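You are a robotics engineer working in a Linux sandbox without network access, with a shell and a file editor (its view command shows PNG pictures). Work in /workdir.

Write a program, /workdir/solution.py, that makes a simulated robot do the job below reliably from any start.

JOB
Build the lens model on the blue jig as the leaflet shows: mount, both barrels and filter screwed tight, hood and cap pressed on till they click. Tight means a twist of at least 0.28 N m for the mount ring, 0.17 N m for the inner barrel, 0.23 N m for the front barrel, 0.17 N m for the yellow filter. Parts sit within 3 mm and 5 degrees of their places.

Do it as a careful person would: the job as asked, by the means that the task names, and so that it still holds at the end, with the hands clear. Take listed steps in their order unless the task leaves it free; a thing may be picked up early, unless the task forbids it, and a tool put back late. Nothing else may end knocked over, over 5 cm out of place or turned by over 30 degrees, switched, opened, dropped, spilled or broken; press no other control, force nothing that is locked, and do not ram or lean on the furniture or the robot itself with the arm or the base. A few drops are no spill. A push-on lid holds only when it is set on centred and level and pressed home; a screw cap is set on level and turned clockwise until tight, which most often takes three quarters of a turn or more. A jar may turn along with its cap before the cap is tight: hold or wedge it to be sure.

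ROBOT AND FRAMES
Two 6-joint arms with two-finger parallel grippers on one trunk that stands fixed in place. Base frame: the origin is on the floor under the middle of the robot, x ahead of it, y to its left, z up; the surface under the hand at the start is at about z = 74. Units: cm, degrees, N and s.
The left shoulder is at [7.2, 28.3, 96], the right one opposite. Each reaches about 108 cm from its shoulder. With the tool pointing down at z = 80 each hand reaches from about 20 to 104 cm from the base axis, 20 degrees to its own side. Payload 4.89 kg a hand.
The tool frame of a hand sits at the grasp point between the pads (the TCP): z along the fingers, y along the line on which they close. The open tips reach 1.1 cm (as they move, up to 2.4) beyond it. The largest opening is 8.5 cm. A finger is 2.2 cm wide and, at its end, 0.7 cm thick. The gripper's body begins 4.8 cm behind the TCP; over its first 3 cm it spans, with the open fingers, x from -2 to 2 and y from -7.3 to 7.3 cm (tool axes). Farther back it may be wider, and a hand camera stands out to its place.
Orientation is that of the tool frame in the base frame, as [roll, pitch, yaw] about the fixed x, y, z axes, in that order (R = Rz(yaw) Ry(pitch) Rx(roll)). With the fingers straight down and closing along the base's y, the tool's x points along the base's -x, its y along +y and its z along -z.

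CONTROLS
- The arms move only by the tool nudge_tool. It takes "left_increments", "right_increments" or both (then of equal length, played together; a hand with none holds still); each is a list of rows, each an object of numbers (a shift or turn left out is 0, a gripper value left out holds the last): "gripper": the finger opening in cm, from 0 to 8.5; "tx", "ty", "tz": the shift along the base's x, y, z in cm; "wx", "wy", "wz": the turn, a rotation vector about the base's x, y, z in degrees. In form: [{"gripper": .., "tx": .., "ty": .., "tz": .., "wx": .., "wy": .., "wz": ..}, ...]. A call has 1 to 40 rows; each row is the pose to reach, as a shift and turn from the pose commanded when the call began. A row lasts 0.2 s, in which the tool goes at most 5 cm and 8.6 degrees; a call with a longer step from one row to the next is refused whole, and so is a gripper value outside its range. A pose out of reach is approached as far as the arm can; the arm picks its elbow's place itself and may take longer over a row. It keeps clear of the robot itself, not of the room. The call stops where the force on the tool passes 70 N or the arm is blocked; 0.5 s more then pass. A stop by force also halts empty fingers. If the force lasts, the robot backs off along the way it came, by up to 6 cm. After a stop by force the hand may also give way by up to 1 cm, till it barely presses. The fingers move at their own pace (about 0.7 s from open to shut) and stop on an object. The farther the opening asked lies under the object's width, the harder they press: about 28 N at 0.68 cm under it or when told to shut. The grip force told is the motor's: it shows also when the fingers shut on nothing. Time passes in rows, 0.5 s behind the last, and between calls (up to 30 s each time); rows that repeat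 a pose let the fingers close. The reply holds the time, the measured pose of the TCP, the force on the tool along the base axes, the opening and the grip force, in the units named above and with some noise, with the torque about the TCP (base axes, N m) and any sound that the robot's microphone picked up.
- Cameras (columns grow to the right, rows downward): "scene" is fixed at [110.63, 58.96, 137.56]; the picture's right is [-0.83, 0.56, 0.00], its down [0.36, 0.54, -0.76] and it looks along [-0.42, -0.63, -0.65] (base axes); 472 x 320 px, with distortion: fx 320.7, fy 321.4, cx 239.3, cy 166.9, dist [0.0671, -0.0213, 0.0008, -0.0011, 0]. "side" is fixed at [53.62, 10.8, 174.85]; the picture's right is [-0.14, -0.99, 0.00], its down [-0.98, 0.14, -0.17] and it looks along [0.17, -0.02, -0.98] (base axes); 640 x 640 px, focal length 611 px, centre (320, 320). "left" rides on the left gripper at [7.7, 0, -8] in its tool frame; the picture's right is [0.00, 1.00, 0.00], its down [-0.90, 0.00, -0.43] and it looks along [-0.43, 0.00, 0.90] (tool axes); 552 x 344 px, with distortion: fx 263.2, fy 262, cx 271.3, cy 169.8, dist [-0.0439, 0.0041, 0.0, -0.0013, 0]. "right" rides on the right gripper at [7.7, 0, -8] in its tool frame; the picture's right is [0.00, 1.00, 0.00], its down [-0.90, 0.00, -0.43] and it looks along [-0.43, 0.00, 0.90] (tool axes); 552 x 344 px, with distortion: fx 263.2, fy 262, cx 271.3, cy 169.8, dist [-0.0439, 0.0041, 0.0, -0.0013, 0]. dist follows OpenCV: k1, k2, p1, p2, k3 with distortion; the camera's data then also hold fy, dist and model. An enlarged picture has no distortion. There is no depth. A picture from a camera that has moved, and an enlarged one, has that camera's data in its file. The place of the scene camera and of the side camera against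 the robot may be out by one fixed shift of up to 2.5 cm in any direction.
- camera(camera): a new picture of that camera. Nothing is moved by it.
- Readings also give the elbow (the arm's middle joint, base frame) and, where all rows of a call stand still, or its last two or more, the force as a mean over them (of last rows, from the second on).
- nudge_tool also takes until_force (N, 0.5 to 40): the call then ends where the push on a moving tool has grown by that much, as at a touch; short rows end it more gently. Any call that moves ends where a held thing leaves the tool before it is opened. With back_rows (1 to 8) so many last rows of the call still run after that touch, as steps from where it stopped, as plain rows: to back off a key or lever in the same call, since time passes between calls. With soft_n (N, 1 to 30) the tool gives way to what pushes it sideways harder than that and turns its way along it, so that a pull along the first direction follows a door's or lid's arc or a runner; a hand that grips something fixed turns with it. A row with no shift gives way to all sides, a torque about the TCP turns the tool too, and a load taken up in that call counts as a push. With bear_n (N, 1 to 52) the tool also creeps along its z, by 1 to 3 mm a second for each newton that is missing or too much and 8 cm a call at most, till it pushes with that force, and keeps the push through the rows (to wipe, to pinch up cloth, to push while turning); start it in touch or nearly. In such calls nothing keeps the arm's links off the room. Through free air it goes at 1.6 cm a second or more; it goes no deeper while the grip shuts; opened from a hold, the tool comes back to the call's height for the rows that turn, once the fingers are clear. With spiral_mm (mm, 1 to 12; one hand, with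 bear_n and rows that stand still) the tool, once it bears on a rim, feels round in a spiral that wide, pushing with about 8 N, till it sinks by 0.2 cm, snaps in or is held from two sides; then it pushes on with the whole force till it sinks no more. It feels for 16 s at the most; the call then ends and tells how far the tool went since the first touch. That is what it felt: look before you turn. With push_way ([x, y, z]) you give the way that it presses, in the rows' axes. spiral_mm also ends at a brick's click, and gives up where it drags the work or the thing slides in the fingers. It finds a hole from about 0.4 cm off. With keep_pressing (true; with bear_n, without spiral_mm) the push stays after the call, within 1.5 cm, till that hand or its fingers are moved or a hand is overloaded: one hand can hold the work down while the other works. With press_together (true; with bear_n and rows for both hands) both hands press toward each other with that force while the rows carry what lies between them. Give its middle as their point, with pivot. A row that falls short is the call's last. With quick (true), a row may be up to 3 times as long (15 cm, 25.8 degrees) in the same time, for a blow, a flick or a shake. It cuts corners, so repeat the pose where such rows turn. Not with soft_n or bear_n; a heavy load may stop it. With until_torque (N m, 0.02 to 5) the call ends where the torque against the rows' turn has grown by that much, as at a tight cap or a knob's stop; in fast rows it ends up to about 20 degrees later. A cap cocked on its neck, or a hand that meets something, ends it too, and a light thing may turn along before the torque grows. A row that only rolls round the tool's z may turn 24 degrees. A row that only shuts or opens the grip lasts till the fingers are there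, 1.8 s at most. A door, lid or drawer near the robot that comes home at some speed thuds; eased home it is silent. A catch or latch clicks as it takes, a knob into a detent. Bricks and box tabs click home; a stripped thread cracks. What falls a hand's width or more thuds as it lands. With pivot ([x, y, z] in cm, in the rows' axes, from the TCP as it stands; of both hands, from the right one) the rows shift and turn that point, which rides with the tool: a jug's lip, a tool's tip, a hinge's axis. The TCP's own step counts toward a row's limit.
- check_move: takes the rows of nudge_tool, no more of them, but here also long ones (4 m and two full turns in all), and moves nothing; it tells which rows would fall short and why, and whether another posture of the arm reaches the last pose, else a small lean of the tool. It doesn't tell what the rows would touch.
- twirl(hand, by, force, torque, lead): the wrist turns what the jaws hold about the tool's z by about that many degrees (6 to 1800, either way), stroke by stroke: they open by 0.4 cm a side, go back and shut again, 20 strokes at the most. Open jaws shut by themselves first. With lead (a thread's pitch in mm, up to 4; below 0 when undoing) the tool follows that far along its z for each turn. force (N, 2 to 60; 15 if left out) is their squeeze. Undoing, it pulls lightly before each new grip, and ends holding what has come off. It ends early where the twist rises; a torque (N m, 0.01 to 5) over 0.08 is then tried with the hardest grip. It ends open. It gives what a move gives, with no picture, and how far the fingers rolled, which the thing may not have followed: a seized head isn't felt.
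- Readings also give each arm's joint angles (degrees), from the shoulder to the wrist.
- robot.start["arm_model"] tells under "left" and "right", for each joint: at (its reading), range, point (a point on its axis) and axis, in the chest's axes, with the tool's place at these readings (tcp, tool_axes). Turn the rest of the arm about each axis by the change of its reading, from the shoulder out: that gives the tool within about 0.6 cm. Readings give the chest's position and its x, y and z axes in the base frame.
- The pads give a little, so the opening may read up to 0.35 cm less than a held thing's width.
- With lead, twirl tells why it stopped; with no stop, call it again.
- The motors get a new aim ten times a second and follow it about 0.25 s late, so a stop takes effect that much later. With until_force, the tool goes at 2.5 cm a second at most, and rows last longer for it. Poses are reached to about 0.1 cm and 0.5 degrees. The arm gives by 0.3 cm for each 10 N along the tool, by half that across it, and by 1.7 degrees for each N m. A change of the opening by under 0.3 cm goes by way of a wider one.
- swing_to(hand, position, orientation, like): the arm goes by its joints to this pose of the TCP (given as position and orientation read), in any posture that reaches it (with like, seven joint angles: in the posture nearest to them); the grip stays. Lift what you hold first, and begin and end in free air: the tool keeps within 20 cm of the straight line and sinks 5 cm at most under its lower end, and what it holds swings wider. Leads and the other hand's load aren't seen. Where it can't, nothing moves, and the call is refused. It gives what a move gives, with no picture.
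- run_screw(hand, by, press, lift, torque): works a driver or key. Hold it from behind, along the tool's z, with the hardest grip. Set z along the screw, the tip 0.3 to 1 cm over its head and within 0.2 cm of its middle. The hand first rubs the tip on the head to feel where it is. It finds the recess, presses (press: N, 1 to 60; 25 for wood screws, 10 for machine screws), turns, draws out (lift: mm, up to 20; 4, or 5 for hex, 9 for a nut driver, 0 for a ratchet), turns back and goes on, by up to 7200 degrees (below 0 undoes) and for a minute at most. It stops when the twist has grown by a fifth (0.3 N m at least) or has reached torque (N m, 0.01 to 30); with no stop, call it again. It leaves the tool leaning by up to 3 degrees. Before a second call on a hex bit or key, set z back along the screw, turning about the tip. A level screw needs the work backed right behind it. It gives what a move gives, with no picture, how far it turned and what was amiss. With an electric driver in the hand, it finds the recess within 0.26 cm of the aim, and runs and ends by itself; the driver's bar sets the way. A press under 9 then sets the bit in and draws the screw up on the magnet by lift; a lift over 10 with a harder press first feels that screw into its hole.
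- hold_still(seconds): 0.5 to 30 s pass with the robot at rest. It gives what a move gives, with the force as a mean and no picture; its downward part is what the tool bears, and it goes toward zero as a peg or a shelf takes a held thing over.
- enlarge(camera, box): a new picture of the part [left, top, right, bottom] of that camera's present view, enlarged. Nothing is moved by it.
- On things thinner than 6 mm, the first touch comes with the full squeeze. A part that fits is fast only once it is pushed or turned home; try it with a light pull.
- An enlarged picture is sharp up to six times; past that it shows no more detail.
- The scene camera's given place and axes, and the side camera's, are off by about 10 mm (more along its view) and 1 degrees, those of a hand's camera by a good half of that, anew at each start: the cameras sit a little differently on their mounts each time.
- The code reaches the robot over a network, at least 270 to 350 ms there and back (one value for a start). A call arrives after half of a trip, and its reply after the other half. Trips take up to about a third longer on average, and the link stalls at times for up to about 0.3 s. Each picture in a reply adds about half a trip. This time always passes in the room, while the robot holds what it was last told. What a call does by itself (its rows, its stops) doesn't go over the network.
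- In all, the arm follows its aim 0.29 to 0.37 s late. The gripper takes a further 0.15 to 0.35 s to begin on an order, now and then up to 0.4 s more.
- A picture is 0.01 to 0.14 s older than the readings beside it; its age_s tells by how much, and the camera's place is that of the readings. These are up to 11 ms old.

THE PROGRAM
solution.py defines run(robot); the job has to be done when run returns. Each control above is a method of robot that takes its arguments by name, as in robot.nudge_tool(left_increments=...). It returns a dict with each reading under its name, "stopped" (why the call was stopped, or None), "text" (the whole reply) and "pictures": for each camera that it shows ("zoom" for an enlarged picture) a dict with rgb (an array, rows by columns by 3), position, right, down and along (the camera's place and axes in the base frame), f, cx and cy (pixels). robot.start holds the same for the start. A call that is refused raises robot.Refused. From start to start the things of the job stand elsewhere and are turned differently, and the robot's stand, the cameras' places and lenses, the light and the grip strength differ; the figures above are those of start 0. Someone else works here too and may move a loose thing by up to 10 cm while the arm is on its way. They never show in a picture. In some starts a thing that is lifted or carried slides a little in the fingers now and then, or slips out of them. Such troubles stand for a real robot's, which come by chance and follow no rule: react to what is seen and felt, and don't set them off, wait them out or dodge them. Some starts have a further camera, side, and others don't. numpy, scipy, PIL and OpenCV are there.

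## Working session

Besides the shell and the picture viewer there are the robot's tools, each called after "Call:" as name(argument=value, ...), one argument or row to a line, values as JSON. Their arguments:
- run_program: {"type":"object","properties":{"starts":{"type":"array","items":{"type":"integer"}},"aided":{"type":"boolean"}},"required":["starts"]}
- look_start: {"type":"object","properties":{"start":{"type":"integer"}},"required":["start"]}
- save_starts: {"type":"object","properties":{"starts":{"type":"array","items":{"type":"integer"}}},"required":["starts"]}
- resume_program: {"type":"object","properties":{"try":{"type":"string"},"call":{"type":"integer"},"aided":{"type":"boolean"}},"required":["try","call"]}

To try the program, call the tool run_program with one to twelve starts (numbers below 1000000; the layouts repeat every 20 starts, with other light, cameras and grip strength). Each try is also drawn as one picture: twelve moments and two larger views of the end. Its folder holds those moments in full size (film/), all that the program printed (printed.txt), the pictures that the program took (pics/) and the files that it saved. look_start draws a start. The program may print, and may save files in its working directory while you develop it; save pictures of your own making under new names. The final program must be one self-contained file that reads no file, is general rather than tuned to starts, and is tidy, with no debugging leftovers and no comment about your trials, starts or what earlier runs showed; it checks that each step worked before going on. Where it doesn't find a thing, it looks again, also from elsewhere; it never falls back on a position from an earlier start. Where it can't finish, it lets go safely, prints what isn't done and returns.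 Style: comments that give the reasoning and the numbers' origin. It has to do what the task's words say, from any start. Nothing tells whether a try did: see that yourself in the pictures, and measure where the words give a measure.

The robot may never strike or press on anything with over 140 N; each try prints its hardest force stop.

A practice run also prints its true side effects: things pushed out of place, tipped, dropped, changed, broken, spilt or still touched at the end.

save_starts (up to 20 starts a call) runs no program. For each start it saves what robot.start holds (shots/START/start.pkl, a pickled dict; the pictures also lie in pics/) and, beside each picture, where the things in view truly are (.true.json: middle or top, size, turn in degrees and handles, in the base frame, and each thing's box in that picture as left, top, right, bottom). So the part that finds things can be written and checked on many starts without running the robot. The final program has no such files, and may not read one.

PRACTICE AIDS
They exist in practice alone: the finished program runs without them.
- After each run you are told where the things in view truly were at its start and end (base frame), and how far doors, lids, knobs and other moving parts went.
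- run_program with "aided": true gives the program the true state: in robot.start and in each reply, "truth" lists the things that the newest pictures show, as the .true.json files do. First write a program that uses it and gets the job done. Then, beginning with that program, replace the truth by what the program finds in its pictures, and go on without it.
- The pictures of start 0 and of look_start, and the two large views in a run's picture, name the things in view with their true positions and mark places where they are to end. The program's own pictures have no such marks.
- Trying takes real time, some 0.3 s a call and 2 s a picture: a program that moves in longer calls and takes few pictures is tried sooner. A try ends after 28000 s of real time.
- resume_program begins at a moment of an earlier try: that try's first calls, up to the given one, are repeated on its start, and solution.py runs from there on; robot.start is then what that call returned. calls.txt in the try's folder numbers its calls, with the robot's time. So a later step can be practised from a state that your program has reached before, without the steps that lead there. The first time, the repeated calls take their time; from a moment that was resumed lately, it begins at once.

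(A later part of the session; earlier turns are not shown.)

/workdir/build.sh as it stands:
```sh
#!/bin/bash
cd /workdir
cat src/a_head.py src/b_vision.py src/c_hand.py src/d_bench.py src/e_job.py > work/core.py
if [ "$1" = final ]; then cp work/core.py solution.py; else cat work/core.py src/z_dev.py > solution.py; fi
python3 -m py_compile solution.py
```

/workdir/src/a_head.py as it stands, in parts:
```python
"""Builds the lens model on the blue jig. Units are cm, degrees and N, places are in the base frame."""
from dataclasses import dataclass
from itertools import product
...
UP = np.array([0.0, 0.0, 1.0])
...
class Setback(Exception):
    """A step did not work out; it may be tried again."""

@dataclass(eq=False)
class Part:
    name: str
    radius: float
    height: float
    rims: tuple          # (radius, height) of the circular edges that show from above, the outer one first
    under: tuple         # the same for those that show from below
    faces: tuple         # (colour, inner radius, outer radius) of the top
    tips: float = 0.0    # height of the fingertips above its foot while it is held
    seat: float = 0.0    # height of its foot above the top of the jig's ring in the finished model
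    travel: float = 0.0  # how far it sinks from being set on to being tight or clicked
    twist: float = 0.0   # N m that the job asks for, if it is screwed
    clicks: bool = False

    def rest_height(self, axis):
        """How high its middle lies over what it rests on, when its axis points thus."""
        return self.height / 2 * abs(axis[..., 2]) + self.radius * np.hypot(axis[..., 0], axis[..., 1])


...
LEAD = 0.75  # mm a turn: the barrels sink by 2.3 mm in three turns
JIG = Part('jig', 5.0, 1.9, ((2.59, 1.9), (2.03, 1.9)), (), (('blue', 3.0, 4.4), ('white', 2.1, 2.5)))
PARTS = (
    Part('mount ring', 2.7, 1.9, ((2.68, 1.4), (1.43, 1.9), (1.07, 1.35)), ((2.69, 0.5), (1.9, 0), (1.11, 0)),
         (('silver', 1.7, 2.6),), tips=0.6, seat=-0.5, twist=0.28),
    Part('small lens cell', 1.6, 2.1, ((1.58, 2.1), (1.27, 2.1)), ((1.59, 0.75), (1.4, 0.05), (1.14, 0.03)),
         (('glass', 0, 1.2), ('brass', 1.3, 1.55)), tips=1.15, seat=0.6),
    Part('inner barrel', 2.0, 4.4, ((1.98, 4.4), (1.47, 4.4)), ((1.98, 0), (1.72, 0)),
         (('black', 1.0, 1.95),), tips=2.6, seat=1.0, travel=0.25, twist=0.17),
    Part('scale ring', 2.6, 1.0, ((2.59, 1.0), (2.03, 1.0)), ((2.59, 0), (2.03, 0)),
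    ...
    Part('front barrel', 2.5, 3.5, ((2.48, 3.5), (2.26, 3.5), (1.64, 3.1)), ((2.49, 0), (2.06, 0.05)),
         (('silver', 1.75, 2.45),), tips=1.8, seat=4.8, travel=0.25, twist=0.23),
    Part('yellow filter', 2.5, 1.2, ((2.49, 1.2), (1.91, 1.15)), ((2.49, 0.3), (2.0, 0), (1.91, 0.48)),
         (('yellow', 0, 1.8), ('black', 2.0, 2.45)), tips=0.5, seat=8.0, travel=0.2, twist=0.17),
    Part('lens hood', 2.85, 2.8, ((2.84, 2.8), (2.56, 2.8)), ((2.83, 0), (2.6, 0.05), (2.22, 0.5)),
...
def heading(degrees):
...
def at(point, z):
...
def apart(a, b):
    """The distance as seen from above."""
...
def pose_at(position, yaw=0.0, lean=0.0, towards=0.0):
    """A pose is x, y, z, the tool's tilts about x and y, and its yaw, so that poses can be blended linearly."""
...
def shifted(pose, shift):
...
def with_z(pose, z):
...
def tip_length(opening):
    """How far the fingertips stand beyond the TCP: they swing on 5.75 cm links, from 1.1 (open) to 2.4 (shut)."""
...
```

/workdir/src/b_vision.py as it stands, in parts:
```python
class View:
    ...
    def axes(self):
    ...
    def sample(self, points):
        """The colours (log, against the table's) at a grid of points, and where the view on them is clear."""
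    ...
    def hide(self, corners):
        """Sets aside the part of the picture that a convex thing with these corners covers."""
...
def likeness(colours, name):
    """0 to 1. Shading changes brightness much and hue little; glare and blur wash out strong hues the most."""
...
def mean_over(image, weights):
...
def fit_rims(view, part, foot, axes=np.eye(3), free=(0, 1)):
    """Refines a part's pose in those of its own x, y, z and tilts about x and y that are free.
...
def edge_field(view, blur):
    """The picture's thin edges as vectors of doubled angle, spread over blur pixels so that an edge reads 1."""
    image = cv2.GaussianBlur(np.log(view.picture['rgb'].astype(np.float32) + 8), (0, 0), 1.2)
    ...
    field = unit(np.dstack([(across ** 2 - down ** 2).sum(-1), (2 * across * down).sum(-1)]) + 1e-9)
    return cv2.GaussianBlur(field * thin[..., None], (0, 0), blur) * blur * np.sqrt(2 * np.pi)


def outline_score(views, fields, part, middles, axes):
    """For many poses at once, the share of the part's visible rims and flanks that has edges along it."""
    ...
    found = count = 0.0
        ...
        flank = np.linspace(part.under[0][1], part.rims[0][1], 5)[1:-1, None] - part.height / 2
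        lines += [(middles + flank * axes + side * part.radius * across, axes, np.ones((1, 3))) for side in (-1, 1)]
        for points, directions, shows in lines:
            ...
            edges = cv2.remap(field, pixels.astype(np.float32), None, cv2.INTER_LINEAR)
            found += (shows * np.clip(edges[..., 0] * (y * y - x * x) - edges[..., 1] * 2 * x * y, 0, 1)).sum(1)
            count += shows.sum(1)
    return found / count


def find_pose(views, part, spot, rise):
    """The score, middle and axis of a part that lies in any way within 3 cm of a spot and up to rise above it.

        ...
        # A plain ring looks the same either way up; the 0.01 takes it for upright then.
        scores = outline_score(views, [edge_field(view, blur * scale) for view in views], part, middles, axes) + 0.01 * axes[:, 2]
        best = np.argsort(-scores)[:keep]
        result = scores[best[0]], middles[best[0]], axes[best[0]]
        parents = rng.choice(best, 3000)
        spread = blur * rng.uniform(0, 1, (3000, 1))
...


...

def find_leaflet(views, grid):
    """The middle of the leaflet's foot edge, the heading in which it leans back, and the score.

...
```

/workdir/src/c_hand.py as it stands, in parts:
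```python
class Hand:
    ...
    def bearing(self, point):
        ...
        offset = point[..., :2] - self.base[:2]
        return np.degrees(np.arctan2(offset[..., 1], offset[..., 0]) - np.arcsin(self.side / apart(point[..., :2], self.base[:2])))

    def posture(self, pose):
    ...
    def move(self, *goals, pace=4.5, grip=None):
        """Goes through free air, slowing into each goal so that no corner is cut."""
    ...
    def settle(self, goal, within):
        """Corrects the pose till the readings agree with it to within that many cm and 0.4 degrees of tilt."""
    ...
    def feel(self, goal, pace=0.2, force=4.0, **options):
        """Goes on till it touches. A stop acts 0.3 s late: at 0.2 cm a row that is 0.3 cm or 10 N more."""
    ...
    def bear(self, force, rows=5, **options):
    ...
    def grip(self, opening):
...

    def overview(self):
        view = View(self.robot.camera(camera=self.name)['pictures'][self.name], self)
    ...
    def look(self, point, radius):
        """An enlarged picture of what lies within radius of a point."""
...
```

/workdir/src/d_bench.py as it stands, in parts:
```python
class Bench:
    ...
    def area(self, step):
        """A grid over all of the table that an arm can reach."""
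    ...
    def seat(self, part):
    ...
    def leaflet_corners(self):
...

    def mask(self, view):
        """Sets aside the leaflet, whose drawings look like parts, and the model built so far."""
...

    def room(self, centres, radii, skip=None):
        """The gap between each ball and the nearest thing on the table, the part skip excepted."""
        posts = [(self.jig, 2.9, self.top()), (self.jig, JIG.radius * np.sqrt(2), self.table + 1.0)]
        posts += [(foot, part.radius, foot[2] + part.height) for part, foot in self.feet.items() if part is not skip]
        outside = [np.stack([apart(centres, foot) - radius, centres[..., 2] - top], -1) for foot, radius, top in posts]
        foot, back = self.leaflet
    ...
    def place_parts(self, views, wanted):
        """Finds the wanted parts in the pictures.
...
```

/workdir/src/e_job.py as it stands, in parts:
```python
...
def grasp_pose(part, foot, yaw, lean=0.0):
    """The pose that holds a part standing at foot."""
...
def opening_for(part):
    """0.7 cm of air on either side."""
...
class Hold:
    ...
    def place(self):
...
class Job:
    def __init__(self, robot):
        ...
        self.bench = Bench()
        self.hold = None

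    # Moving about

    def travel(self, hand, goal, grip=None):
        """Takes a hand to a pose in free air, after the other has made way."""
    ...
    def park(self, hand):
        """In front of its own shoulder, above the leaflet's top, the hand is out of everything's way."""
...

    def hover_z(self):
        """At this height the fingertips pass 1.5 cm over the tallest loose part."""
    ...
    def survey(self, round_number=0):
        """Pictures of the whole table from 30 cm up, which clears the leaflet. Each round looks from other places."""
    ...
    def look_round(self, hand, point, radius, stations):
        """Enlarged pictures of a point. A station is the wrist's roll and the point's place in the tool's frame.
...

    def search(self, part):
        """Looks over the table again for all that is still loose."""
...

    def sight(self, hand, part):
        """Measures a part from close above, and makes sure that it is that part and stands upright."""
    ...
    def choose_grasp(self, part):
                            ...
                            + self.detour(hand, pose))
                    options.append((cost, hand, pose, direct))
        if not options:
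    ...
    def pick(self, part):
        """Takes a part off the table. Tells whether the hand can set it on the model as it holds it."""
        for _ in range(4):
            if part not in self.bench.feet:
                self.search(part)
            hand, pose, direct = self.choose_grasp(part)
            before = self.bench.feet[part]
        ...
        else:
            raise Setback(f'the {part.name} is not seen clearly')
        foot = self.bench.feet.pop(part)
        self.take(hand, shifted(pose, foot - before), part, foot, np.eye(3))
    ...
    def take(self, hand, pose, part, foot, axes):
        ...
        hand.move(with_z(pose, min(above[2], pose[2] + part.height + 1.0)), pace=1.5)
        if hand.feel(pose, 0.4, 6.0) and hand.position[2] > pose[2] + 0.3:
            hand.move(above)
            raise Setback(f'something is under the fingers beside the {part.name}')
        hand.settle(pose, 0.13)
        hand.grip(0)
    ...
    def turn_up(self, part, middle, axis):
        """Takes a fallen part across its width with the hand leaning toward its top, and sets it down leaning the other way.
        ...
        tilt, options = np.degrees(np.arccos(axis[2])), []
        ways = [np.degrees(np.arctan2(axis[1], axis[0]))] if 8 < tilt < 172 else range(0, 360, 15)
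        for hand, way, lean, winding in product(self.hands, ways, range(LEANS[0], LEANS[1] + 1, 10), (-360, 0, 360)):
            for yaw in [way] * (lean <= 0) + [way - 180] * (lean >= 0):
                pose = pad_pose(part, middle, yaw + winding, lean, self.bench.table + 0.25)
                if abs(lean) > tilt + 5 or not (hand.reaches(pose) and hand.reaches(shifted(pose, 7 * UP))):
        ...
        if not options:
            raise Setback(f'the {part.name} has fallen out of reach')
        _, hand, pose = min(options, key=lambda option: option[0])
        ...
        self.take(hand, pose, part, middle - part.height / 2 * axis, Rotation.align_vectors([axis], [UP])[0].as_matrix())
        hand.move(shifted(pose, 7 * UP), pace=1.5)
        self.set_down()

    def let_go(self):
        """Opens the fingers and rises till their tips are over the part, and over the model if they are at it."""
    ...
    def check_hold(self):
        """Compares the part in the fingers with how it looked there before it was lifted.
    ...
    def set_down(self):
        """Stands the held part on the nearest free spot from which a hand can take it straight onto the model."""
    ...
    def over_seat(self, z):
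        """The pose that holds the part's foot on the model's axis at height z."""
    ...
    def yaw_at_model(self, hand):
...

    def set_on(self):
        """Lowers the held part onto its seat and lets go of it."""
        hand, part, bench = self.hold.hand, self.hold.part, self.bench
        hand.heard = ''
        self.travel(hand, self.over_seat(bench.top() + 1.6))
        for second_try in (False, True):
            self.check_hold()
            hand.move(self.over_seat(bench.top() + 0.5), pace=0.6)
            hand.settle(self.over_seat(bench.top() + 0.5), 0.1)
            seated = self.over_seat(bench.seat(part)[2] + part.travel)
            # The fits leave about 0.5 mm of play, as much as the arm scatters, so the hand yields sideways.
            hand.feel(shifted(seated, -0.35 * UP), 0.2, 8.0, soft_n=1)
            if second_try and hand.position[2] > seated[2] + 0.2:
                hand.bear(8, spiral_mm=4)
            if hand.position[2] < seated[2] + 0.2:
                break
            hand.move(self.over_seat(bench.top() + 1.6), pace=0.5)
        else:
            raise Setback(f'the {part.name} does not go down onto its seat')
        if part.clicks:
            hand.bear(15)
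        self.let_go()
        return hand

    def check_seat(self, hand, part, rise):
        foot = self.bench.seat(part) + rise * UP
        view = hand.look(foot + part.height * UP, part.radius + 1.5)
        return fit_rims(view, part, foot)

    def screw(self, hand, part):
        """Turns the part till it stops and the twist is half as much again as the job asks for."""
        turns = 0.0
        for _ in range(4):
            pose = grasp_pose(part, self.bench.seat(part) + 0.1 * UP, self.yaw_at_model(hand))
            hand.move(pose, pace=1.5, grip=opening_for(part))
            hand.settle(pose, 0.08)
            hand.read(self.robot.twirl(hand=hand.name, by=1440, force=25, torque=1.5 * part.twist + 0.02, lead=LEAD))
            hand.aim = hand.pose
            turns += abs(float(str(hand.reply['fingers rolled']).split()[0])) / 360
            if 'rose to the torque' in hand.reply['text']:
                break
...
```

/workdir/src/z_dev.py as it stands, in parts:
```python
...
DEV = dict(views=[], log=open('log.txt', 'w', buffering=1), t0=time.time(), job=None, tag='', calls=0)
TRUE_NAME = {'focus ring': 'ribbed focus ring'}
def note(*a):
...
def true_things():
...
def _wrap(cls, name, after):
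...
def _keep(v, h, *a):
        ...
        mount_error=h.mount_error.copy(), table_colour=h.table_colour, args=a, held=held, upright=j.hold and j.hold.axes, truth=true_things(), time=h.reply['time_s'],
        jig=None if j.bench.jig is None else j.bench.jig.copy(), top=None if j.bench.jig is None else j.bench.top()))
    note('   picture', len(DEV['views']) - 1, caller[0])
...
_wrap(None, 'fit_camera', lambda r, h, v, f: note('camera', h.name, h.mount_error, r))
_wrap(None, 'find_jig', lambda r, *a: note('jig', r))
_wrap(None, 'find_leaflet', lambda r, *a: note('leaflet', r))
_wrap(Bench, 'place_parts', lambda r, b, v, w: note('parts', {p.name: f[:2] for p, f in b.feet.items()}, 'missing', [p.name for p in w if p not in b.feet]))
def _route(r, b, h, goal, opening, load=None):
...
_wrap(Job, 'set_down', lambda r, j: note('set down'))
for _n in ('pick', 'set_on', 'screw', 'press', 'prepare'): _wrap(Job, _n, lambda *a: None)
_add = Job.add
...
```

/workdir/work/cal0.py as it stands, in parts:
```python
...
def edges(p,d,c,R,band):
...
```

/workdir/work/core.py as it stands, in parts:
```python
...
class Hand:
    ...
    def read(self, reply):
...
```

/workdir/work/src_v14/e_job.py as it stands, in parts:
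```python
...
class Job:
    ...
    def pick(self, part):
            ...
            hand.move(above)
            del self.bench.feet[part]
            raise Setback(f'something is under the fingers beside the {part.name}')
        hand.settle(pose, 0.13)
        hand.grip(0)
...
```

```bash
cd /workdir; python3 - <<'E'
def sub(path, old, new, count=1):
    s=open(path).read(); assert s.count(old)>=1, (path, old); open(path,'w').write(s.replace(old,new,count))
sub('src/b_vision.py','''    return found / count
''','''    # Two rims' worth of missing points a view are counted in, so that of two fitting poses the one that explains more wins.
    return found / (count + 2 * len(cos) * len(views))
''')
E
./build.sh; python3 work/t7.py 015_start16 | cut -c1-80
```

```text
0 mount ring 0 tilt 1 way 94 score 0.42 flipped 0.35 [-0.08  0.08  0.1 ] 7.9s
1 mount ring 0 tilt 1 way 85 score 0.41 flipped 0.31 [-0.05 -0.01  0.13] 7.7s
2 mount ring 90 tilt 90 way 61 score 0.39 flipped 0.28 [-0.08  0.04  0.07] 5.9s
3 mount ring 180 tilt 179 way -69 score 0.55 flipped 0.32 [-0.01  0.01 -0.01] 5.
4 small lens cell 0 tilt 0 way -87 score 0.48 flipped 0.32 [ 0.    0.04 -0.12] 5
5 small lens cell 90 tilt 90 way 90 score 0.36 flipped 0.21 [0.03 0.08 0.09] 5.2
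6 small lens cell 180 tilt 180 way -81 score 0.53 flipped 0.38 [0.03 0.05 0.07] 
7 inner barrel 0 tilt 0 way -37 score 0.46 flipped 0.32 [ 0.06  0.03 -0.06] 4.2s
8 inner barrel 90 tilt 91 way 105 score 0.43 flipped 0.38 [ 0.07 -0.    0.03] 4.
9 inner barrel 180 tilt 180 way -69 score 0.43 flipped 0.34 [0.   0.04 0.05] 5.0
10 scale ring 0 tilt 0 way 65 score 0.48 flipped 0.47 [-0.02  0.09 -0.02] 5.2s
11 scale ring 180 tilt 1 way 109 score 0.48 flipped 0.47 [-0.05  0.03 -0.02] 5.1
12 focus ring 0 tilt 1 way -17 score 0.37 flipped 0.36 [ 0.02  0.09 -0.04] 4.6s
13 focus ring 90 tilt 90 way -64 score 0.31 flipped 0.31 [-0.05  0.04 -0.04] 4.4
14 focus ring 180 tilt 1 way -167 score 0.37 flipped 0.36 [-0.03  0.02 -0.03] 5.
15 aperture ring 0 tilt 1 way 93 score 0.48 flipped 0.47 [ 0.07  0.07 -0.01] 4.1
16 aperture ring 180 tilt 1 way 99 score 0.48 flipped 0.47 [ 0.02  0.   -0.05] 4
17 iris unit 0 tilt 2 way 91 score 0.42 flipped 0.34 [-0.04  0.06  0.03] 5.5s
18 iris unit 0 tilt 0 way 61 score 0.43 flipped 0.36 [0.01 0.05 0.03] 5.5s
19 iris unit 0 tilt 3 way -135 score 0.41 flipped 0.34 [-0.04  0.08  0.03] 5.1s
20 iris unit 0 tilt 1 way -150 score 0.43 flipped 0.35 [-0.05  0.    0.05] 6.0s
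21 large lens cell 0 tilt 1 way 173 score 0.52 flipped 0.30 [-0.05  0.01 -0.01] 
22 large lens cell 90 tilt 90 way 115 score 0.40 flipped 0.31 [-0.02  0.04  0.05
23 large lens cell 180 tilt 179 way -73 score 0.54 flipped 0.49 [-0.01  0.08  0.
24 front barrel 0 tilt 1 way -175 score 0.50 flipped 0.32 [ 0.05  0.09 -0.01] 7.
25 front barrel 90 tilt 90 way 145 score 0.39 flipped 0.33 [ 0.04 -0.02  0.08] 6
26 front barrel 180 tilt 180 way -79 score 0.45 flipped 0.26 [ 0.05  0.02 -0.05]
27 yellow filter 0 tilt 1 way 80 score 0.45 flipped 0.40 [ 0.01  0.04 -0.05] 5.9
28 yellow filter 180 tilt 179 way -55 score 0.46 flipped 0.40 [ 0.01 -0.01  0.01
29 lens hood 0 tilt 0 way 154 score 0.44 flipped 0.39 [ 0.01  0.07 -0.  ] 5.6s
30 lens hood 90 tilt 90 way 105 score 0.40 flipped 0.37 [-0.06  0.07  0.02] 5.5s
31 lens hood None tilt 180 way 169 score 0.48 flipped 0.43 [84.08 27.41 75.42] 6
32 hood cap None tilt 0 way 160 score 0.37 flipped 0.33 [77.36 13.78 74.61] 4.0s
```

```bash
cd /workdir; python3 - <<'E'
def sub(path, old, new, count=1):
    s=open(path).read(); assert s.count(old)>=1, (path, old); open(path,'w').write(s.replace(old,new,count))
sub('src/b_vision.py','''    """The picture's thin edges as vectors of doubled angle, spread over blur pixels so that an edge reads 1."""''',
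'''    """The picture's thin edges as vectors of doubled angle, spread over blur pixels so that an edge reads 1, and its mask."""''')
sub('src/b_vision.py','''    return cv2.GaussianBlur(field * thin[..., None], (0, 0), blur) * blur * np.sqrt(2 * np.pi)
''','''    return np.dstack([cv2.GaussianBlur(field * thin[..., None], (0, 0), blur) * blur * np.sqrt(2 * np.pi), view.clear])
''')
sub('src/b_vision.py','''            found += (shows * np.clip(''','''            shows = shows * edges[..., 2]
            found += (shows * np.clip(''')
sub('src/b_vision.py','''+ side * part.radius * across, axes, np.ones((1, 3))) for''','''+ side * part.radius * across, axes, True) for''')
sub('src/b_vision.py','''        scores = outline_score(views, [edge_field(view, blur * scale) for view in views], part, middles, axes) + 0.01 * axes[:, 2]
''','''        scores = outline_score(views, [edge_field(view, blur * scale) for view in views], part, middles, axes) + 0.01 * axes[:, 2]
        # Nothing sinks into its support, but a stepped part lies lower on a slant than a cylinder does.
        scores *= middles[:, 2] - part.rest_height(axes) > spot[2] - 0.25 - abs(axes[:, 2]) * np.hypot(*axes.T[:2])
''')
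sub('src/b_vision.py','''def find_leaflet(''','''def find_strays(views, part, grid):
    """Up to three spots where something of the part's size, whatever its shape, lies on the bare table or the jig's plate."""
    odd, weights = 0.0, 0.3
    for view in views:
        colours, clear = view.sample(grid + 1.5 * UP)
        odd += clear * (1 - np.maximum(likeness(colours, 'table'), likeness(colours, 'blue')))
        weights += clear
    offsets = (grid[1, 0, 0] - grid[0, 0, 0]) * np.arange(-20, 21)
    beyond = np.hypot(*np.meshgrid(offsets, offsets)) - part.radius
    score = mean_over(odd / weights, beyond < 0) - mean_over(odd / weights, abs(beyond - 2.2) < 0.8)
    peaks = (score == maximum_filter(score, 21)) & (score > 0.15)
    return list(grid[peaks][np.argsort(-score[peaks])[:3]])


def find_leaflet(''')
sub('src/c_hand.py','''        return np.degrees(np.arctan2(offset[..., 1], offset[..., 0]) - np.arcsin(self.side / apart(point[..., :2], self.base[:2])))
''','''        aside = np.arcsin(np.clip(self.side / np.linalg.norm(offset, axis=-1), -1, 1))
        return np.degrees(np.arctan2(offset[..., 1], offset[..., 0]) - aside)
''')
sub('src/c_hand.py','''    def overview(self):''','''    def twirl(self, degrees, torque):
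        """Turns what stands between the fingers, following its thread. Gives how far they rolled and whether it got tight."""
        self.read(self.robot.twirl(hand=self.name, by=degrees, force=25, torque=torque, lead=float(np.sign(degrees)) * LEAD))
        self.aim = self.pose
        return abs(float(str(self.reply['fingers rolled']).split()[0])), 'rose to the torque' in self.reply['text']

    def overview(self):''')
s=open('src/d_bench.py').read()
a=s.index('    def mask(self, view):'); b=s.index('    def room(self')
s=s[:a]+'''    def posts(self, parts):
        """The model built so far and these loose parts as upright cylinders: foot, radius and the level of the top."""
        return [(self.jig, 2.9, self.top())] + [(self.feet[part], part.radius, self.table + part.height) for part in parts]

    def mask(self, view, parts=()):
        """Sets aside the leaflet, whose drawings look like parts, the model and these loose parts."""
        view.hide(self.leaflet_corners())
        for foot, radius, top in self.posts(parts):
            circle = foot + (radius + 0.2) * heading(np.arange(0, 360, 30))
            view.hide(np.r_[circle, circle + (top - self.table) * UP])
        return view

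'''+s[b:]
s=s.replace('''        posts = [(self.jig, 2.9, self.top()), (self.jig, JIG.radius * np.sqrt(2), self.table + 1.0)]
        posts += [(foot, part.radius, foot[2] + part.height) for part, foot in self.feet.items() if part is not skip]
''','''        plate = (self.jig, JIG.radius * np.sqrt(2), self.table + 1.0)
        posts = [plate] + self.posts(part for part in self.feet if part is not skip)
''')
open('src/d_bench.py','w').write(s)
s=open('src/a_head.py').read()
s=s.replace('''    twist: float = 0.0   # N m that the job asks for, if it is screwed
''','''    twist: float = 0.0   # N m that the job asks for, if it is screwed
    angle: float = 0.0   # and the turn that it takes: its travel over the lead, or a quarter for the mount's bayonet
''').replace('seat=-0.5, twist=0.28','seat=-0.5, twist=0.28, angle=90').replace('travel=0.25, twist=0.17)','travel=0.25, twist=0.17, angle=1070)').replace('twist=0.23)','twist=0.23, angle=1150)').replace('travel=0.2, twist=0.17)','travel=0.2, twist=0.17, angle=700)')
open('src/a_head.py','w').write(s)

s=open('src/e_job.py').read()
a=s.index('    def search(self, part):'); b=s.index('    def sight(self')
s=s[:a]+'''    def examine(self, part, spot, on_model=False):
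        """The part's middle and axis if it lies at the spot, from slanting views all round that show both its ends."""
        bench, hand = self.bench, self.nearest_hand(spot)
        rise = bench.top() - spot[2] + 0.3 if on_model else 2.0
        stations = [(roll, (-4, 0, 9)) for roll in (-135, -45, 45, 135)]
        views = self.look_round(hand, spot + (rise + part.height) / 2 * UP, part.radius + 3.5, stations)
        if len(views) < 2:
            return None
        if not on_model:
            views = [bench.mask(view, bench.feet) for view in views]
        score, middle, axis = find_pose(views, part, spot, rise)
        # A part scores 0.3 to 0.55 on its own outline.
        return (middle, axis) if score > 0.24 else None

    def locate(self, part):
        """Looks over the table again for all that is loose, then closely at each place where this part may be."""
        bench = self.bench
        for round_number in range(4):
            views = [bench.mask(view) for view in self.survey(round_number)]
            bench.place_parts(views, [loose for loose in PARTS if loose not in bench.built])
            spots = [bench.feet.pop(part)] if part in bench.feet else []
            spots += find_strays([bench.mask(view, bench.feet) for view in views], part, bench.area(0.3))
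            for spot, on_model in [(spot, False) for spot in spots] + [(bench.seat(part), True)]:
                found = self.examine(part, spot, on_model)
                if found:
                    return found
        raise GiveUp(f'the {part.name} is nowhere to be seen')

    def search(self, part):
        """Finds a part that has fallen or gone, and sees to it that it stands upright, on the table or on its seat."""
        for _ in range(5):
            middle, axis = self.locate(part)
            foot = middle - part.height / 2 * axis
            if axis[2] > np.cos(np.radians(6)):
                if abs(foot[2] - self.bench.table) < 0.35:
                    self.bench.feet[part] = at(foot, self.bench.table)
                    return
                if np.linalg.norm(foot - self.bench.seat(part) - part.travel / 2 * UP) < 0.2 + part.travel / 2:
                    self.bench.built.append(part)
                    return
            print(f'the {part.name} does not stand as it should; setting it upright')
            self.turn_up(part, middle, axis)
        raise Setback(f'the {part.name} does not stay upright')

'''+s[b:]
s=s.replace('''    def hover_z(self):''','''    def nearest_hand(self, point):
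        return min(self.hands, key=lambda hand: apart(hand.base, point))

    def hover_z(self):''')
s=s.replace('''            if part not in self.bench.feet:
                self.search(part)
            hand, pose, direct''','''            hand, pose, direct''')
s=s.replace('''        else:
            raise Setback(f'the {part.name} is not seen clearly')''','''        else:
            del self.bench.feet[part]
            raise Setback(f'the {part.name} is not seen clearly')''')
s=s.replace('''        if hand.feel(pose, 0.4, 6.0) and hand.position[2] > pose[2] + 0.3:
            hand.move(above)
            raise Setback(f'something is under the fingers beside the {part.name}')
''','''        if hand.feel(pose, 0.4, 6.0):
            # The thinnest parts stand 0.7 cm above the fingertips, so a stop much higher is on a part, not beside one.
            if hand.position[2] > pose[2] + 0.55:
                hand.move(above)
                raise Setback(f'something is under the fingers at the {part.name}')
            pose = with_z(pose, max(pose[2], hand.position[2] + 0.1))
''')
s=s.replace('''        ways = [np.degrees(np.arctan2''','''        floor = middle[2] - part.rest_height(axis) + (part.tips if tilt < 45 else 0.25)
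        ways = [np.degrees(np.arctan2''').replace('yaw + winding, lean, self.bench.table + 0.25)','yaw + winding, lean, floor)')
s=s.replace("raise Setback(f'the {part.name} has fallen out of reach')","raise GiveUp(f'the {part.name} has fallen out of reach')")
s=s.replace('''        hand.move(shifted(pose, 7 * UP), pace=1.5)
        self.set_down()
''','''        if hand.feel(shifted(pose, 7 * UP), 0.5, 12.0):
            raise Setback(f'the {part.name} does not come along')
        self.set_down()
''')
a=s.index('    def set_on(self):')
s=s[:a]+'''    def set_on(self):
        """Lowers the held part onto its seat, lets go of it and looks whether it stands there."""
        hand, part, bench = self.hold.hand, self.hold.part, self.bench
        self.travel(hand, self.over_seat(bench.top() + 1.6))
        for second_try in (False, True):
            self.check_hold()
            hand.move(self.over_seat(bench.top() + 0.5), pace=0.6)
            hand.settle(self.over_seat(bench.top() + 0.5), 0.1)
            seated = self.over_seat(bench.seat(part)[2] + part.travel)
            # The fits leave about 0.5 mm of play, as much as the arm scatters, so the hand yields sideways.
            hand.feel(shifted(seated, -0.35 * UP), 0.2, 8.0, soft_n=1)
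            if second_try and hand.position[2] > seated[2] + 0.2:
                hand.bear(8, spiral_mm=4)
            if hand.position[2] < seated[2] + 0.2:
                break
            hand.move(self.over_seat(bench.top() + 1.6), pace=0.5)
        else:
            raise Setback(f'the {part.name} does not go down onto its seat')
        if part.clicks:
            hand.bear(15)
        self.let_go()
        # The camera looks on at a slant, so a part that sits too high shows as far off to the side.
        foot = bench.seat(part) + (part.travel if part.twist else 0) * UP
        seen, _, support = fit_rims(hand.look(foot + part.height * UP, part.radius + 1.5), part, foot)
        if support < 0.28 or apart(seen, foot) > 0.22:
            raise Setback(f'the {part.name} is not seen on its seat')
        bench.built.append(part)

    def hand_at_model(self):
        """The hand that is over the model; if none is, the nearer one is brought there."""
        hand = min(self.hands, key=lambda hand: apart(hand.pose, self.bench.jig))
        if apart(hand.pose, self.bench.jig) > 0.5 or np.linalg.norm(hand.pose[3:5]) > 3:
            hand = self.nearest_hand(self.bench.jig)
            self.travel(hand, pose_at(at(self.bench.jig, self.bench.top() + 3.5), self.yaw_at_model(hand)))
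        return hand

    def screw(self, part):
        """Turns the part till it stops, with half as much twist again as the job asks for."""
        hand, torque = self.hand_at_model(), 1.5 * part.twist + 0.02
        for _ in range(4):
            pose = grasp_pose(part, self.bench.seat(part) + 0.1 * UP, self.yaw_at_model(hand))
            hand.move(pose, pace=1.5, grip=opening_for(part))
            hand.settle(pose, 0.08)
            rolled, tight = hand.twirl(1440, torque)
            self.rolled += rolled
            if tight:
                break
        if tight and self.rolled < 0.6 * part.angle:
            # Tight so soon, it sits askew on its thread and has to come off again.
            hand.twirl(-self.rolled - 90, 2 * torque)
            hand.grip(opening_for(part))
            tight, self.rolled = False, 0.0
        hand.move(with_z(hand.aim, self.bench.top() + 3.5), pace=2.0)
        if not tight:
            self.bench.built.remove(part)
            raise Setback(f'the {part.name} does not screw home')

    def clicked(self):
        return any('snap' in hand.heard for hand in self.hands)

    def press(self, part):
        """Unless the part has clicked already, pushes on its rim with both fingertips, harder each time."""
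        for force in (22, 35):
            if self.clicked():
                return
            hand, opening = self.hand_at_model(), 2 * part.radius - 1.0
            pose = pose_at(self.bench.seat(part) + (part.height + tip_length(opening)) * UP, self.yaw_at_model(hand))
            hand.move(shifted(pose, 1.5 * UP), pace=1.0, grip=opening)
            hand.feel(pose)
            hand.bear(force, 8)
            hand.move(shifted(pose, 1.5 * UP), pace=1.0)
        if not self.clicked():
            self.bench.built.remove(part)
            raise Setback(f'the {part.name} does not click')

    def add(self, part):
        """One step of the leaflet, from wherever an earlier go at it ended."""
        bench = self.bench
        if part not in bench.feet and part not in bench.built:
            self.search(part)
        if part not in bench.built:
            if not self.pick(part):
                self.set_down()
                if not self.pick(part):
                    raise Setback(f'the {part.name} cannot be taken straight from above')
            self.set_on()
        if part.twist:
            self.screw(part)
        if part.clicks:
            self.press(part)

    # Setbacks

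    def empty_hand(self):
        """Sets down a part that is still held after a setback. How it then stands has to be seen anew."""
        if self.hold is None:
            return
        hand, part = self.hold.hand, self.hold.part
        if abs(hand.opening - 2 * part.radius) > 0.5:
            self.hold = None
            return
        if apart(hand.pose, self.bench.jig) < 3:
            clear = hand.aim[2] + max(0, self.bench.top() + 1.6 - self.hold.place()[0][2])
            if hand.feel(with_z(hand.aim, clear), 0.5, 12.0):
                self.let_go()  # it is stuck on the model, and is not torn off
                return
        self.set_down()
        del self.bench.feet[part]

    def insist(self, step, tries):
        for number in range(tries):
            try:
                self.empty_hand()
                return step(number)
            except (Setback, self.robot.Refused) as setback:
                print(setback)
        raise GiveUp(f'no success in {tries} goes')

    def build(self):
        self.insist(self.prepare, 4)
        for part in PARTS:
            self.rolled = 0.0
            for hand in self.hands:
                hand.heard = ''
            self.insist(lambda _: self.add(part), 12)
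            self.done.append(part)

    def withdraw(self):
        """Leaves nothing in the fingers, if need be by lowering it where it is, and takes both hands clear."""
        with suppress(GiveUp):
            self.insist(lambda _: None, 2)
        with suppress(Setback, self.robot.Refused):
            if self.hold:
                self.hold.hand.feel(with_z(self.hold.hand.aim, self.bench.table), 0.3)
                self.let_go()
        for hand in self.hands:
            with suppress(Setback, self.robot.Refused):
                self.park(hand)


def run(robot):
    job = Job(robot)
    try:
        job.build()
    except GiveUp as reason:
        print(f'Giving up: {reason}. Not done:', ', '.join(part.name for part in PARTS if part not in job.done))
    job.withdraw()
'''
s=s.replace('''        self.hold = None

    # Moving''','''        self.hold = None
        self.rolled = 0.0  # how far the part in work has been screwed
        self.done = []

    # Moving''')
open('src/e_job.py','w').write(s)
sub('src/a_head.py','''@dataclass(eq=False)
class Part''','''class GiveUp(Exception):
    """The job cannot be finished."""


@dataclass(eq=False)
class Part''')
sub('src/a_head.py','from dataclasses','from contextlib import suppress\nfrom dataclasses')
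sub('src/z_dev.py',"_wrap(None, 'find_jig'","""def _pose(r, views, part, spot, rise):
    t = true_things().get(TRUE_NAME.get(part.name, part.name))
    note('POSE', part.name, len(views), 'spot', spot, f'score {r[0]:.2f}', r[1], f'tilt {np.degrees(np.arccos(r[2][2])):.0f}', ('true', t['centre'], t['foot_top_z'], t['tilt']) if t else '')
_wrap(None, 'find_pose', _pose)
_wrap(None, 'find_strays', lambda r, *a: note('strays', [x[:2] for x in r]))
_wrap(None, 'find_jig'""")
sub('src/z_dev.py',"('pick', 'set_on', 'screw', 'press', 'prepare')","('pick', 'set_on', 'screw', 'press', 'prepare', 'search')")
sub('src/z_dev.py',"note('parts', {p.name: f[:2] for p, f in b.feet.items()}, 'missing', [p.name for p in w if p not in b.feet])","note('parts', ' '.join(f'{p.name[:5]} {f[0]:.1f},{f[1]:.1f}' for p, f in b.feet.items()), 'missing', [p.name for p in w if p not in b.feet])")
sub('src/z_dev.py',"top=None if j.bench.jig is None else j.bench.top()))","top=None if j.bench.jig is None else j.bench.top(),\n        leaflet=j.bench.leaflet, feet={p.name: f for p, f in j.bench.feet.items()}, built=len(j.bench.built)))")
E
cat > work/exp3.py <<'E'

def _exp(robot):
    j = Job(robot); b = j.bench
    j.insist(j.prepare, 2)
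    k = int(np.argmin(abs(np.array([-17.0, -28.1, -2.8, -18.5, -22.3, 7.0]) - b.feet[PARTS[1]][1])))
    def attempt(f):
        try: f()
        except Exception as e:
            print('  failed', repr(e)[:150]); note(traceback.format_exc()); j.empty_hand()
    for part in (PARTS[(k + SHIFT) % 6], PARTS[6 + (k + 2 * SHIFT) % 6]):
        DEV['tag'] = part.name
        for target in (60, 170):
            note('=====', part.name, 'knock to', target)
            def knock():
                if part not in b.feet: j.search(part)
                middle, axis = j.examine(part, b.feet.pop(part))
                for n in range(3):
                    j.turn_up(part, middle, -axis)
                    spot = b.feet.pop(part)
                    if target < 100: break
                    middle, axis = j.examine(part, spot) or j.locate(part)
                    if axis[2] < -0.98 or part in PARTS[3:6]: break
            attempt(knock)
            note('===== recover', part.name, 'call', DEV['calls'])
            attempt(lambda: j.search(part))
_run = _exp
E
./build.sh; (echo "SHIFT=0"; cat work/exp3.py) >> solution.py; python3 -m py_compile solution.py; python3 work/t7.py 015_start16 2 22 23 31| cut -c1-80
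```

```text
2 mount ring 90 tilt 91 way 61 score 0.39 flipped 0.29 [-0.08  0.04  0.08] 6.9s
22 large lens cell 90 tilt 90 way 115 score 0.39 flipped 0.30 [-0.02  0.04  0.05
23 large lens cell 180 tilt 179 way -74 score 0.54 flipped 0.48 [-0.01  0.08  0.
31 lens hood None tilt 180 way -128 score 0.48 flipped 0.43 [84.08 27.41 75.42] 
```

Call:
run_program(
  starts=[15,16,17,18,11,13],
  aided=true,
)

```text
start 15: the program ran to its end; ended at 892 s after 302 calls; force stops 0; side effects: none; picture: runs/016_start15/film.png
truly, at the start (base frame, cm): small lens cell middle [66.3, -17.0, 75.1], turned 4.0 degrees; scale ring middle [62.2, 20.4, 74.5], turned 113.0 degrees; ribbed focus ring middle [71.4, 12.5, 74.9], turned -176.0 degrees; aperture ring middle [79.0, -29.5, 74.5], turned -66.0 degrees; iris unit middle [71.0, 31.0, 74.8], turned -142.0 degrees; large lens cell middle [75.8, 22.9, 74.8], turned 151.0 degrees; mount ring middle [61.9, 5.6, 74.9], turned 58.0 degrees; inner barrel middle [85.7, 11.5, 76.2], turned 143.0 degrees; front barrel middle [88.5, -19.8, 75.7], turned 51.0 degrees; yellow filter middle [83.9, -1.3, 74.6], turned -61.0 degrees; lens hood middle [54.4, -11.0, 75.4], turned -85.0 degrees; hood cap middle [64.9, -9.6, 74.7], turned 159.0 degrees
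truly, at the end (base frame, cm): small lens cell middle [66.3, -17.0, 75.1], turned 4.0 degrees; scale ring middle [62.2, 20.4, 74.5], turned 113.0 degrees; ribbed focus ring middle [71.4, 12.5, 74.9], turned -176.0 degrees; aperture ring middle [79.0, -29.5, 74.5], turned -66.0 degrees; iris unit middle [59.7, -1.2, 75.7], turned -178.0 degrees; large lens cell middle [75.8, 22.8, 74.8], turned 151.0 degrees; mount ring middle [63.1, -4.3, 74.9], turned -51.0 degrees; inner barrel middle [85.7, 11.5, 76.2], turned 143.0 degrees; front barrel middle [88.5, -19.8, 75.7], turned 51.0 degrees; yellow filter middle [83.9, -1.3, 74.6], turned -61.0 degrees; lens hood middle [54.4, -11.0, 75.4], turned -85.0 degrees; hood cap middle [65.8, -10.6, 74.7], turned 165.0 degrees; leaflet middle [103.6, 8.4, 87.3], turned -91.0 degrees
the mount ring does not stand as it should; setting it upright
  failed GiveUp('the mount ring has fallen out of reach')
the iris unit does not stand as it should; setting it upright
  failed Setback('something is under the fingers at the iris unit')

start 16: the program ran to its end; ended at 1343 s after 458 calls; force stops 0; side effects: none; picture: runs/016_start16/film.png
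truly, at the start (base frame, cm): small lens cell middle [66.4, -28.1, 75.1], turned 121.0 degrees; scale ring middle [58.4, 7.1, 74.5], turned -24.0 degrees; ribbed focus ring middle [44.6, 25.3, 74.9], turned -60.0 degrees; aperture ring middle [77.2, -27.3, 74.5], turned 59.0 degrees; iris unit middle [53.5, 20.4, 74.8], turned 168.0 degrees; large lens cell middle [70.1, 30.3, 74.8], turned 35.0 degrees; mount ring middle [64.8, 16.9, 74.9], turned 99.0 degrees; inner barrel middle [81.0, -6.6, 76.2], turned 19.0 degrees; front barrel middle [52.7, -8.0, 75.7], turned -128.0 degrees; yellow filter middle [69.2, -20.1, 74.6], turned -172.0 degrees; lens hood middle [84.4, 30.4, 75.4], turned -35.0 degrees; hood cap middle [77.4, 13.7, 74.7], turned -2.0 degrees
truly, at the end (base frame, cm): small lens cell middle [61.5, -14.6, 75.1], turned -49.0 degrees; scale ring middle [58.4, 7.1, 74.5], turned -24.0 degrees; ribbed focus ring middle [44.6, 25.3, 74.9], turned -60.0 degrees; aperture ring middle [77.2, -27.3, 74.5], turned 59.0 degrees; iris unit middle [53.5, 20.4, 74.8], turned 168.0 degrees; large lens cell middle [72.1, 21.1, 74.8], turned 94.0 degrees; mount ring middle [64.8, 16.9, 74.9], turned 99.0 degrees; inner barrel middle [81.0, -6.6, 76.2], turned 19.0 degrees; front barrel middle [52.7, -8.0, 75.7], turned -128.0 degrees; yellow filter middle [69.2, -20.1, 74.6], turned -172.0 degrees; lens hood middle [84.4, 30.4, 75.4], turned -35.0 degrees; hood cap middle [77.4, 13.7, 74.7], turned -2.0 degrees; leaflet middle [96.8, -9.8, 87.3], turned -91.0 degrees
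the small lens cell does not stand as it should; setting it upright
the small lens cell does not stand as it should; setting it upright
the small lens cell does not stand as it should; setting it upright
the large lens cell does not stand as it should; setting it upright
the large lens cell does not stand as it should; setting it upright
the large lens cell does not stand as it should; setting it upright

start 17: the program ran to its end; ended at 1135 s after 386 calls; force stops 0; side effects: none; picture: runs/016_start17/film.png
truly, at the start (base frame, cm): small lens cell middle [90.1, -2.8, 75.1], turned 110.0 degrees; scale ring middle [85.0, -28.1, 74.5], turned 161.0 degrees; ribbed focus ring middle [55.5, 4.8, 74.9], turned 93.0 degrees; aperture ring middle [73.6, -25.5, 74.5], turned 127.0 degrees; iris unit middle [68.8, 15.0, 74.8], turned 41.0 degrees; large lens cell middle [63.9, 6.4, 74.8], turned -168.0 degrees; mount ring middle [89.3, 24.0, 74.9], turned -130.0 degrees; inner barrel middle [89.3, 12.9, 76.2], turned -46.0 degrees; front barrel middle [71.5, -8.6, 75.7], turned 102.0 degrees; yellow filter middle [56.2, -10.4, 74.6], turned 27.0 degrees; lens hood middle [76.6, 28.5, 75.4], turned -153.0 degrees; hood cap middle [83.3, -11.7, 74.7], turned -42.0 degrees
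truly, at the end (base frame, cm): small lens cell middle [90.1, -2.8, 75.1], turned 110.0 degrees; scale ring middle [85.0, -28.1, 74.5], turned 161.0 degrees; ribbed focus ring middle [55.5, 4.8, 74.9], turned 93.0 degrees; aperture ring middle [73.6, -25.5, 74.5], turned 127.0 degrees; iris unit middle [68.8, 15.0, 74.8], turned 41.0 degrees; large lens cell middle [63.9, 6.4, 74.8], turned -168.0 degrees; mount ring middle [89.3, 24.0, 74.9], turned -130.0 degrees; inner barrel middle [80.9, 17.0, 76.2], turned -146.0 degrees; front barrel middle [72.4, -14.6, 75.7], turned 99.0 degrees; yellow filter middle [56.2, -10.4, 74.6], turned 27.0 degrees; lens hood middle [76.6, 28.5, 75.4], turned -153.0 degrees; hood cap middle [83.3, -11.7, 74.7], turned -42.0 degrees; leaflet middle [109.3, 4.1, 87.3], turned -93.0 degrees
the inner barrel does not stand as it should; setting it upright
the inner barrel does not stand as it should; setting it upright
the inner barrel does not stand as it should; setting it upright
the front barrel does not stand as it should; setting it upright
  failed Setback('something is under the fingers at the front barrel')

start 18: the program ran to its end; ended at 853 s after 289 calls; force stops 0; side effects: none; picture: runs/016_start18/film.png
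truly, at the start (base frame, cm): small lens cell middle [69.8, -18.5, 75.1], turned -71.0 degrees; scale ring middle [73.3, 12.6, 74.5], turned 134.0 degrees; ribbed focus ring middle [93.5, -0.7, 74.9], turned 75.0 degrees; aperture ring middle [102.8, -28.0, 74.5], turned -144.0 degrees; iris unit middle [65.4, 15.4, 74.8], turned -45.0 degrees; large lens cell middle [89.3, -15.3, 74.8], turned -166.0 degrees; mount ring middle [67.8, -4.6, 74.9], turned 161.0 degrees; inner barrel middle [93.1, 33.6, 76.2], turned -131.0 degrees; front barrel middle [76.4, -15.3, 75.7], turned -168.0 degrees; yellow filter middle [91.4, -29.9, 74.6], turned 131.0 degrees; lens hood middle [85.2, 22.6, 75.4], turned 20.0 degrees; hood cap middle [86.9, 10.3, 74.7], turned -26.0 degrees
truly, at the end (base frame, cm): small lens cell middle [69.8, -18.5, 75.1], turned -71.0 degrees; scale ring middle [74.1, 16.8, 74.5], turned 117.0 degrees; ribbed focus ring middle [93.5, -0.7, 74.9], turned 75.0 degrees; aperture ring middle [102.8, -28.0, 74.5], turned -144.0 degrees; iris unit middle [65.4, 15.4, 74.8], turned -45.0 degrees; large lens cell middle [89.3, -15.3, 74.8], turned -166.0 degrees; mount ring middle [67.8, -4.6, 74.9], turned 161.0 degrees; inner barrel middle [93.1, 33.6, 76.2], turned -131.0 degrees; front barrel middle [76.4, -15.3, 75.7], turned -168.0 degrees; yellow filter middle [87.5, -20.7, 74.6], turned 165.0 degrees; lens hood middle [85.2, 22.6, 75.4], turned 20.0 degrees; hood cap middle [86.9, 10.3, 74.7], turned -26.0 degrees; leaflet middle [110.7, 2.8, 87.3], turned -90.0 degrees
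the yellow filter does not stand as it should; setting it upright
the yellow filter does not stand as it should; setting it upright

start 11: the program ran to its end; ended at 285 s after 100 calls; force stops 0; side effects: lens focus is still touched; picture: runs/016_start11/film.png
truly, at the start (base frame, cm): small lens cell middle [67.0, -22.3, 75.1], turned -70.0 degrees; scale ring middle [72.4, -11.8, 74.5], turned 26.0 degrees; ribbed focus ring middle [71.5, 25.4, 74.9], turned 12.0 degrees; aperture ring middle [97.4, -16.0, 74.5], turned -86.0 degrees; iris unit middle [91.3, 20.0, 74.8], turned -146.0 degrees; large lens cell middle [70.6, 17.6, 74.8], turned 64.0 degrees; mount ring middle [67.0, -0.7, 74.9], turned -123.0 degrees; inner barrel middle [98.2, 21.5, 76.2], turned -72.0 degrees; front barrel middle [92.6, 1.8, 75.7], turned -141.0 degrees; yellow filter middle [78.0, -28.0, 74.6], turned -157.0 degrees; lens hood middle [83.9, 22.0, 75.4], turned -2.0 degrees; hood cap middle [89.8, -10.8, 74.7], turned -94.0 degrees
truly, at the end (base frame, cm): small lens cell middle [67.0, -22.3, 75.1], turned -70.0 degrees; scale ring middle [72.4, -11.8, 74.5], turned 26.0 degrees; ribbed focus ring middle [74.2, 24.1, 83.7], turned 9.0 degrees; aperture ring middle [97.4, -16.0, 74.5], turned -86.0 degrees; iris unit middle [91.3, 20.0, 74.8], turned -146.0 degrees; large lens cell middle [70.6, 17.6, 74.8], turned 64.0 degrees; mount ring middle [67.0, -0.7, 74.9], turned -123.0 degrees; inner barrel middle [98.2, 21.5, 76.2], turned -72.0 degrees; front barrel middle [92.6, 1.8, 75.7], turned -141.0 degrees; yellow filter middle [78.0, -28.0, 74.6], turned -157.0 degrees; lens hood middle [83.9, 22.0, 75.4], turned -2.0 degrees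; hood cap middle [89.8, -10.8, 74.7], turned -94.0 degrees
the focus ring does not stand as it should; setting it upright
  failed Refused('row 1 steps farther than a row can; nothing moved')
  ~~~~~~~^^^^^^^^^^^^^^^^^^^^^^^^
  File "solution.py", line 1289, in attempt
    print('  failed', repr(e)[:150]); note(traceback.format_exc()); j.empty_hand()
                                                                    ~~~~~~~~~~~~^^
  File "solution.py", line 1142, in empty_hand
    if apart(hand.pose, self.bench.jig) < 3:
       ~~~~~^^^^^^^^^^^^^^^^^^^^^^^^^^^
  File "solution.py", line 108, in apart
    return np.linalg.norm(np.subtract(a, b)[..., :2], axis=-1)
                          ~~~~~~~~~~~^^^^^^
ValueError: operands could not be broadcast together with shapes (6,) (3,)

start 13: the program ran to its end; ended at 825 s after 291 calls; force stops 0; side effects: none; picture: runs/016_start13/film.png
truly, at the start (base frame, cm): small lens cell middle [96.8, 7.0, 75.1], turned 146.0 degrees; scale ring middle [62.4, -11.7, 74.5], turned 89.0 degrees; ribbed focus ring middle [79.5, 27.1, 74.9], turned -146.0 degrees; aperture ring middle [85.3, -32.8, 74.5], turned 2.0 degrees; iris unit middle [79.3, 12.5, 74.8], turned -88.0 degrees; large lens cell middle [102.9, 28.8, 74.8], turned -35.0 degrees; mount ring middle [67.4, 1.7, 74.9], turned -174.0 degrees; inner barrel middle [91.5, 22.1, 76.2], turned 76.0 degrees; front barrel middle [70.1, -27.6, 75.7], turned 89.0 degrees; yellow filter middle [80.2, -10.3, 74.6], turned -155.0 degrees; lens hood middle [58.3, 12.9, 75.4], turned -39.0 degrees; hood cap middle [92.3, -14.7, 74.7], turned -144.0 degrees
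truly, at the end (base frame, cm): small lens cell middle [96.8, 7.0, 75.1], turned 146.0 degrees; scale ring middle [62.4, -11.7, 74.5], turned 89.0 degrees; ribbed focus ring middle [79.5, 27.1, 74.9], turned -146.0 degrees; aperture ring middle [83.3, -25.9, 74.5], turned -18.0 degrees; iris unit middle [79.3, 12.5, 74.8], turned -88.0 degrees; large lens cell middle [102.9, 28.8, 74.8], turned -35.0 degrees; mount ring middle [67.4, 1.7, 74.9], turned -174.0 degrees; inner barrel middle [91.5, 22.1, 76.2], turned 76.0 degrees; front barrel middle [70.1, -27.6, 75.7], turned 89.0 degrees; yellow filter middle [80.2, -10.3, 74.6], turned -155.0 degrees; lens hood middle [58.3, 12.9, 75.4], turned -39.0 degrees; hood cap middle [70.2, -13.9, 74.7], turned -143.0 degrees; leaflet middle [112.9, -3.9, 87.3], turned -86.0 degrees
the hood cap does not stand as it should; setting it upright
the hood cap does not stand as it should; setting it upright
```

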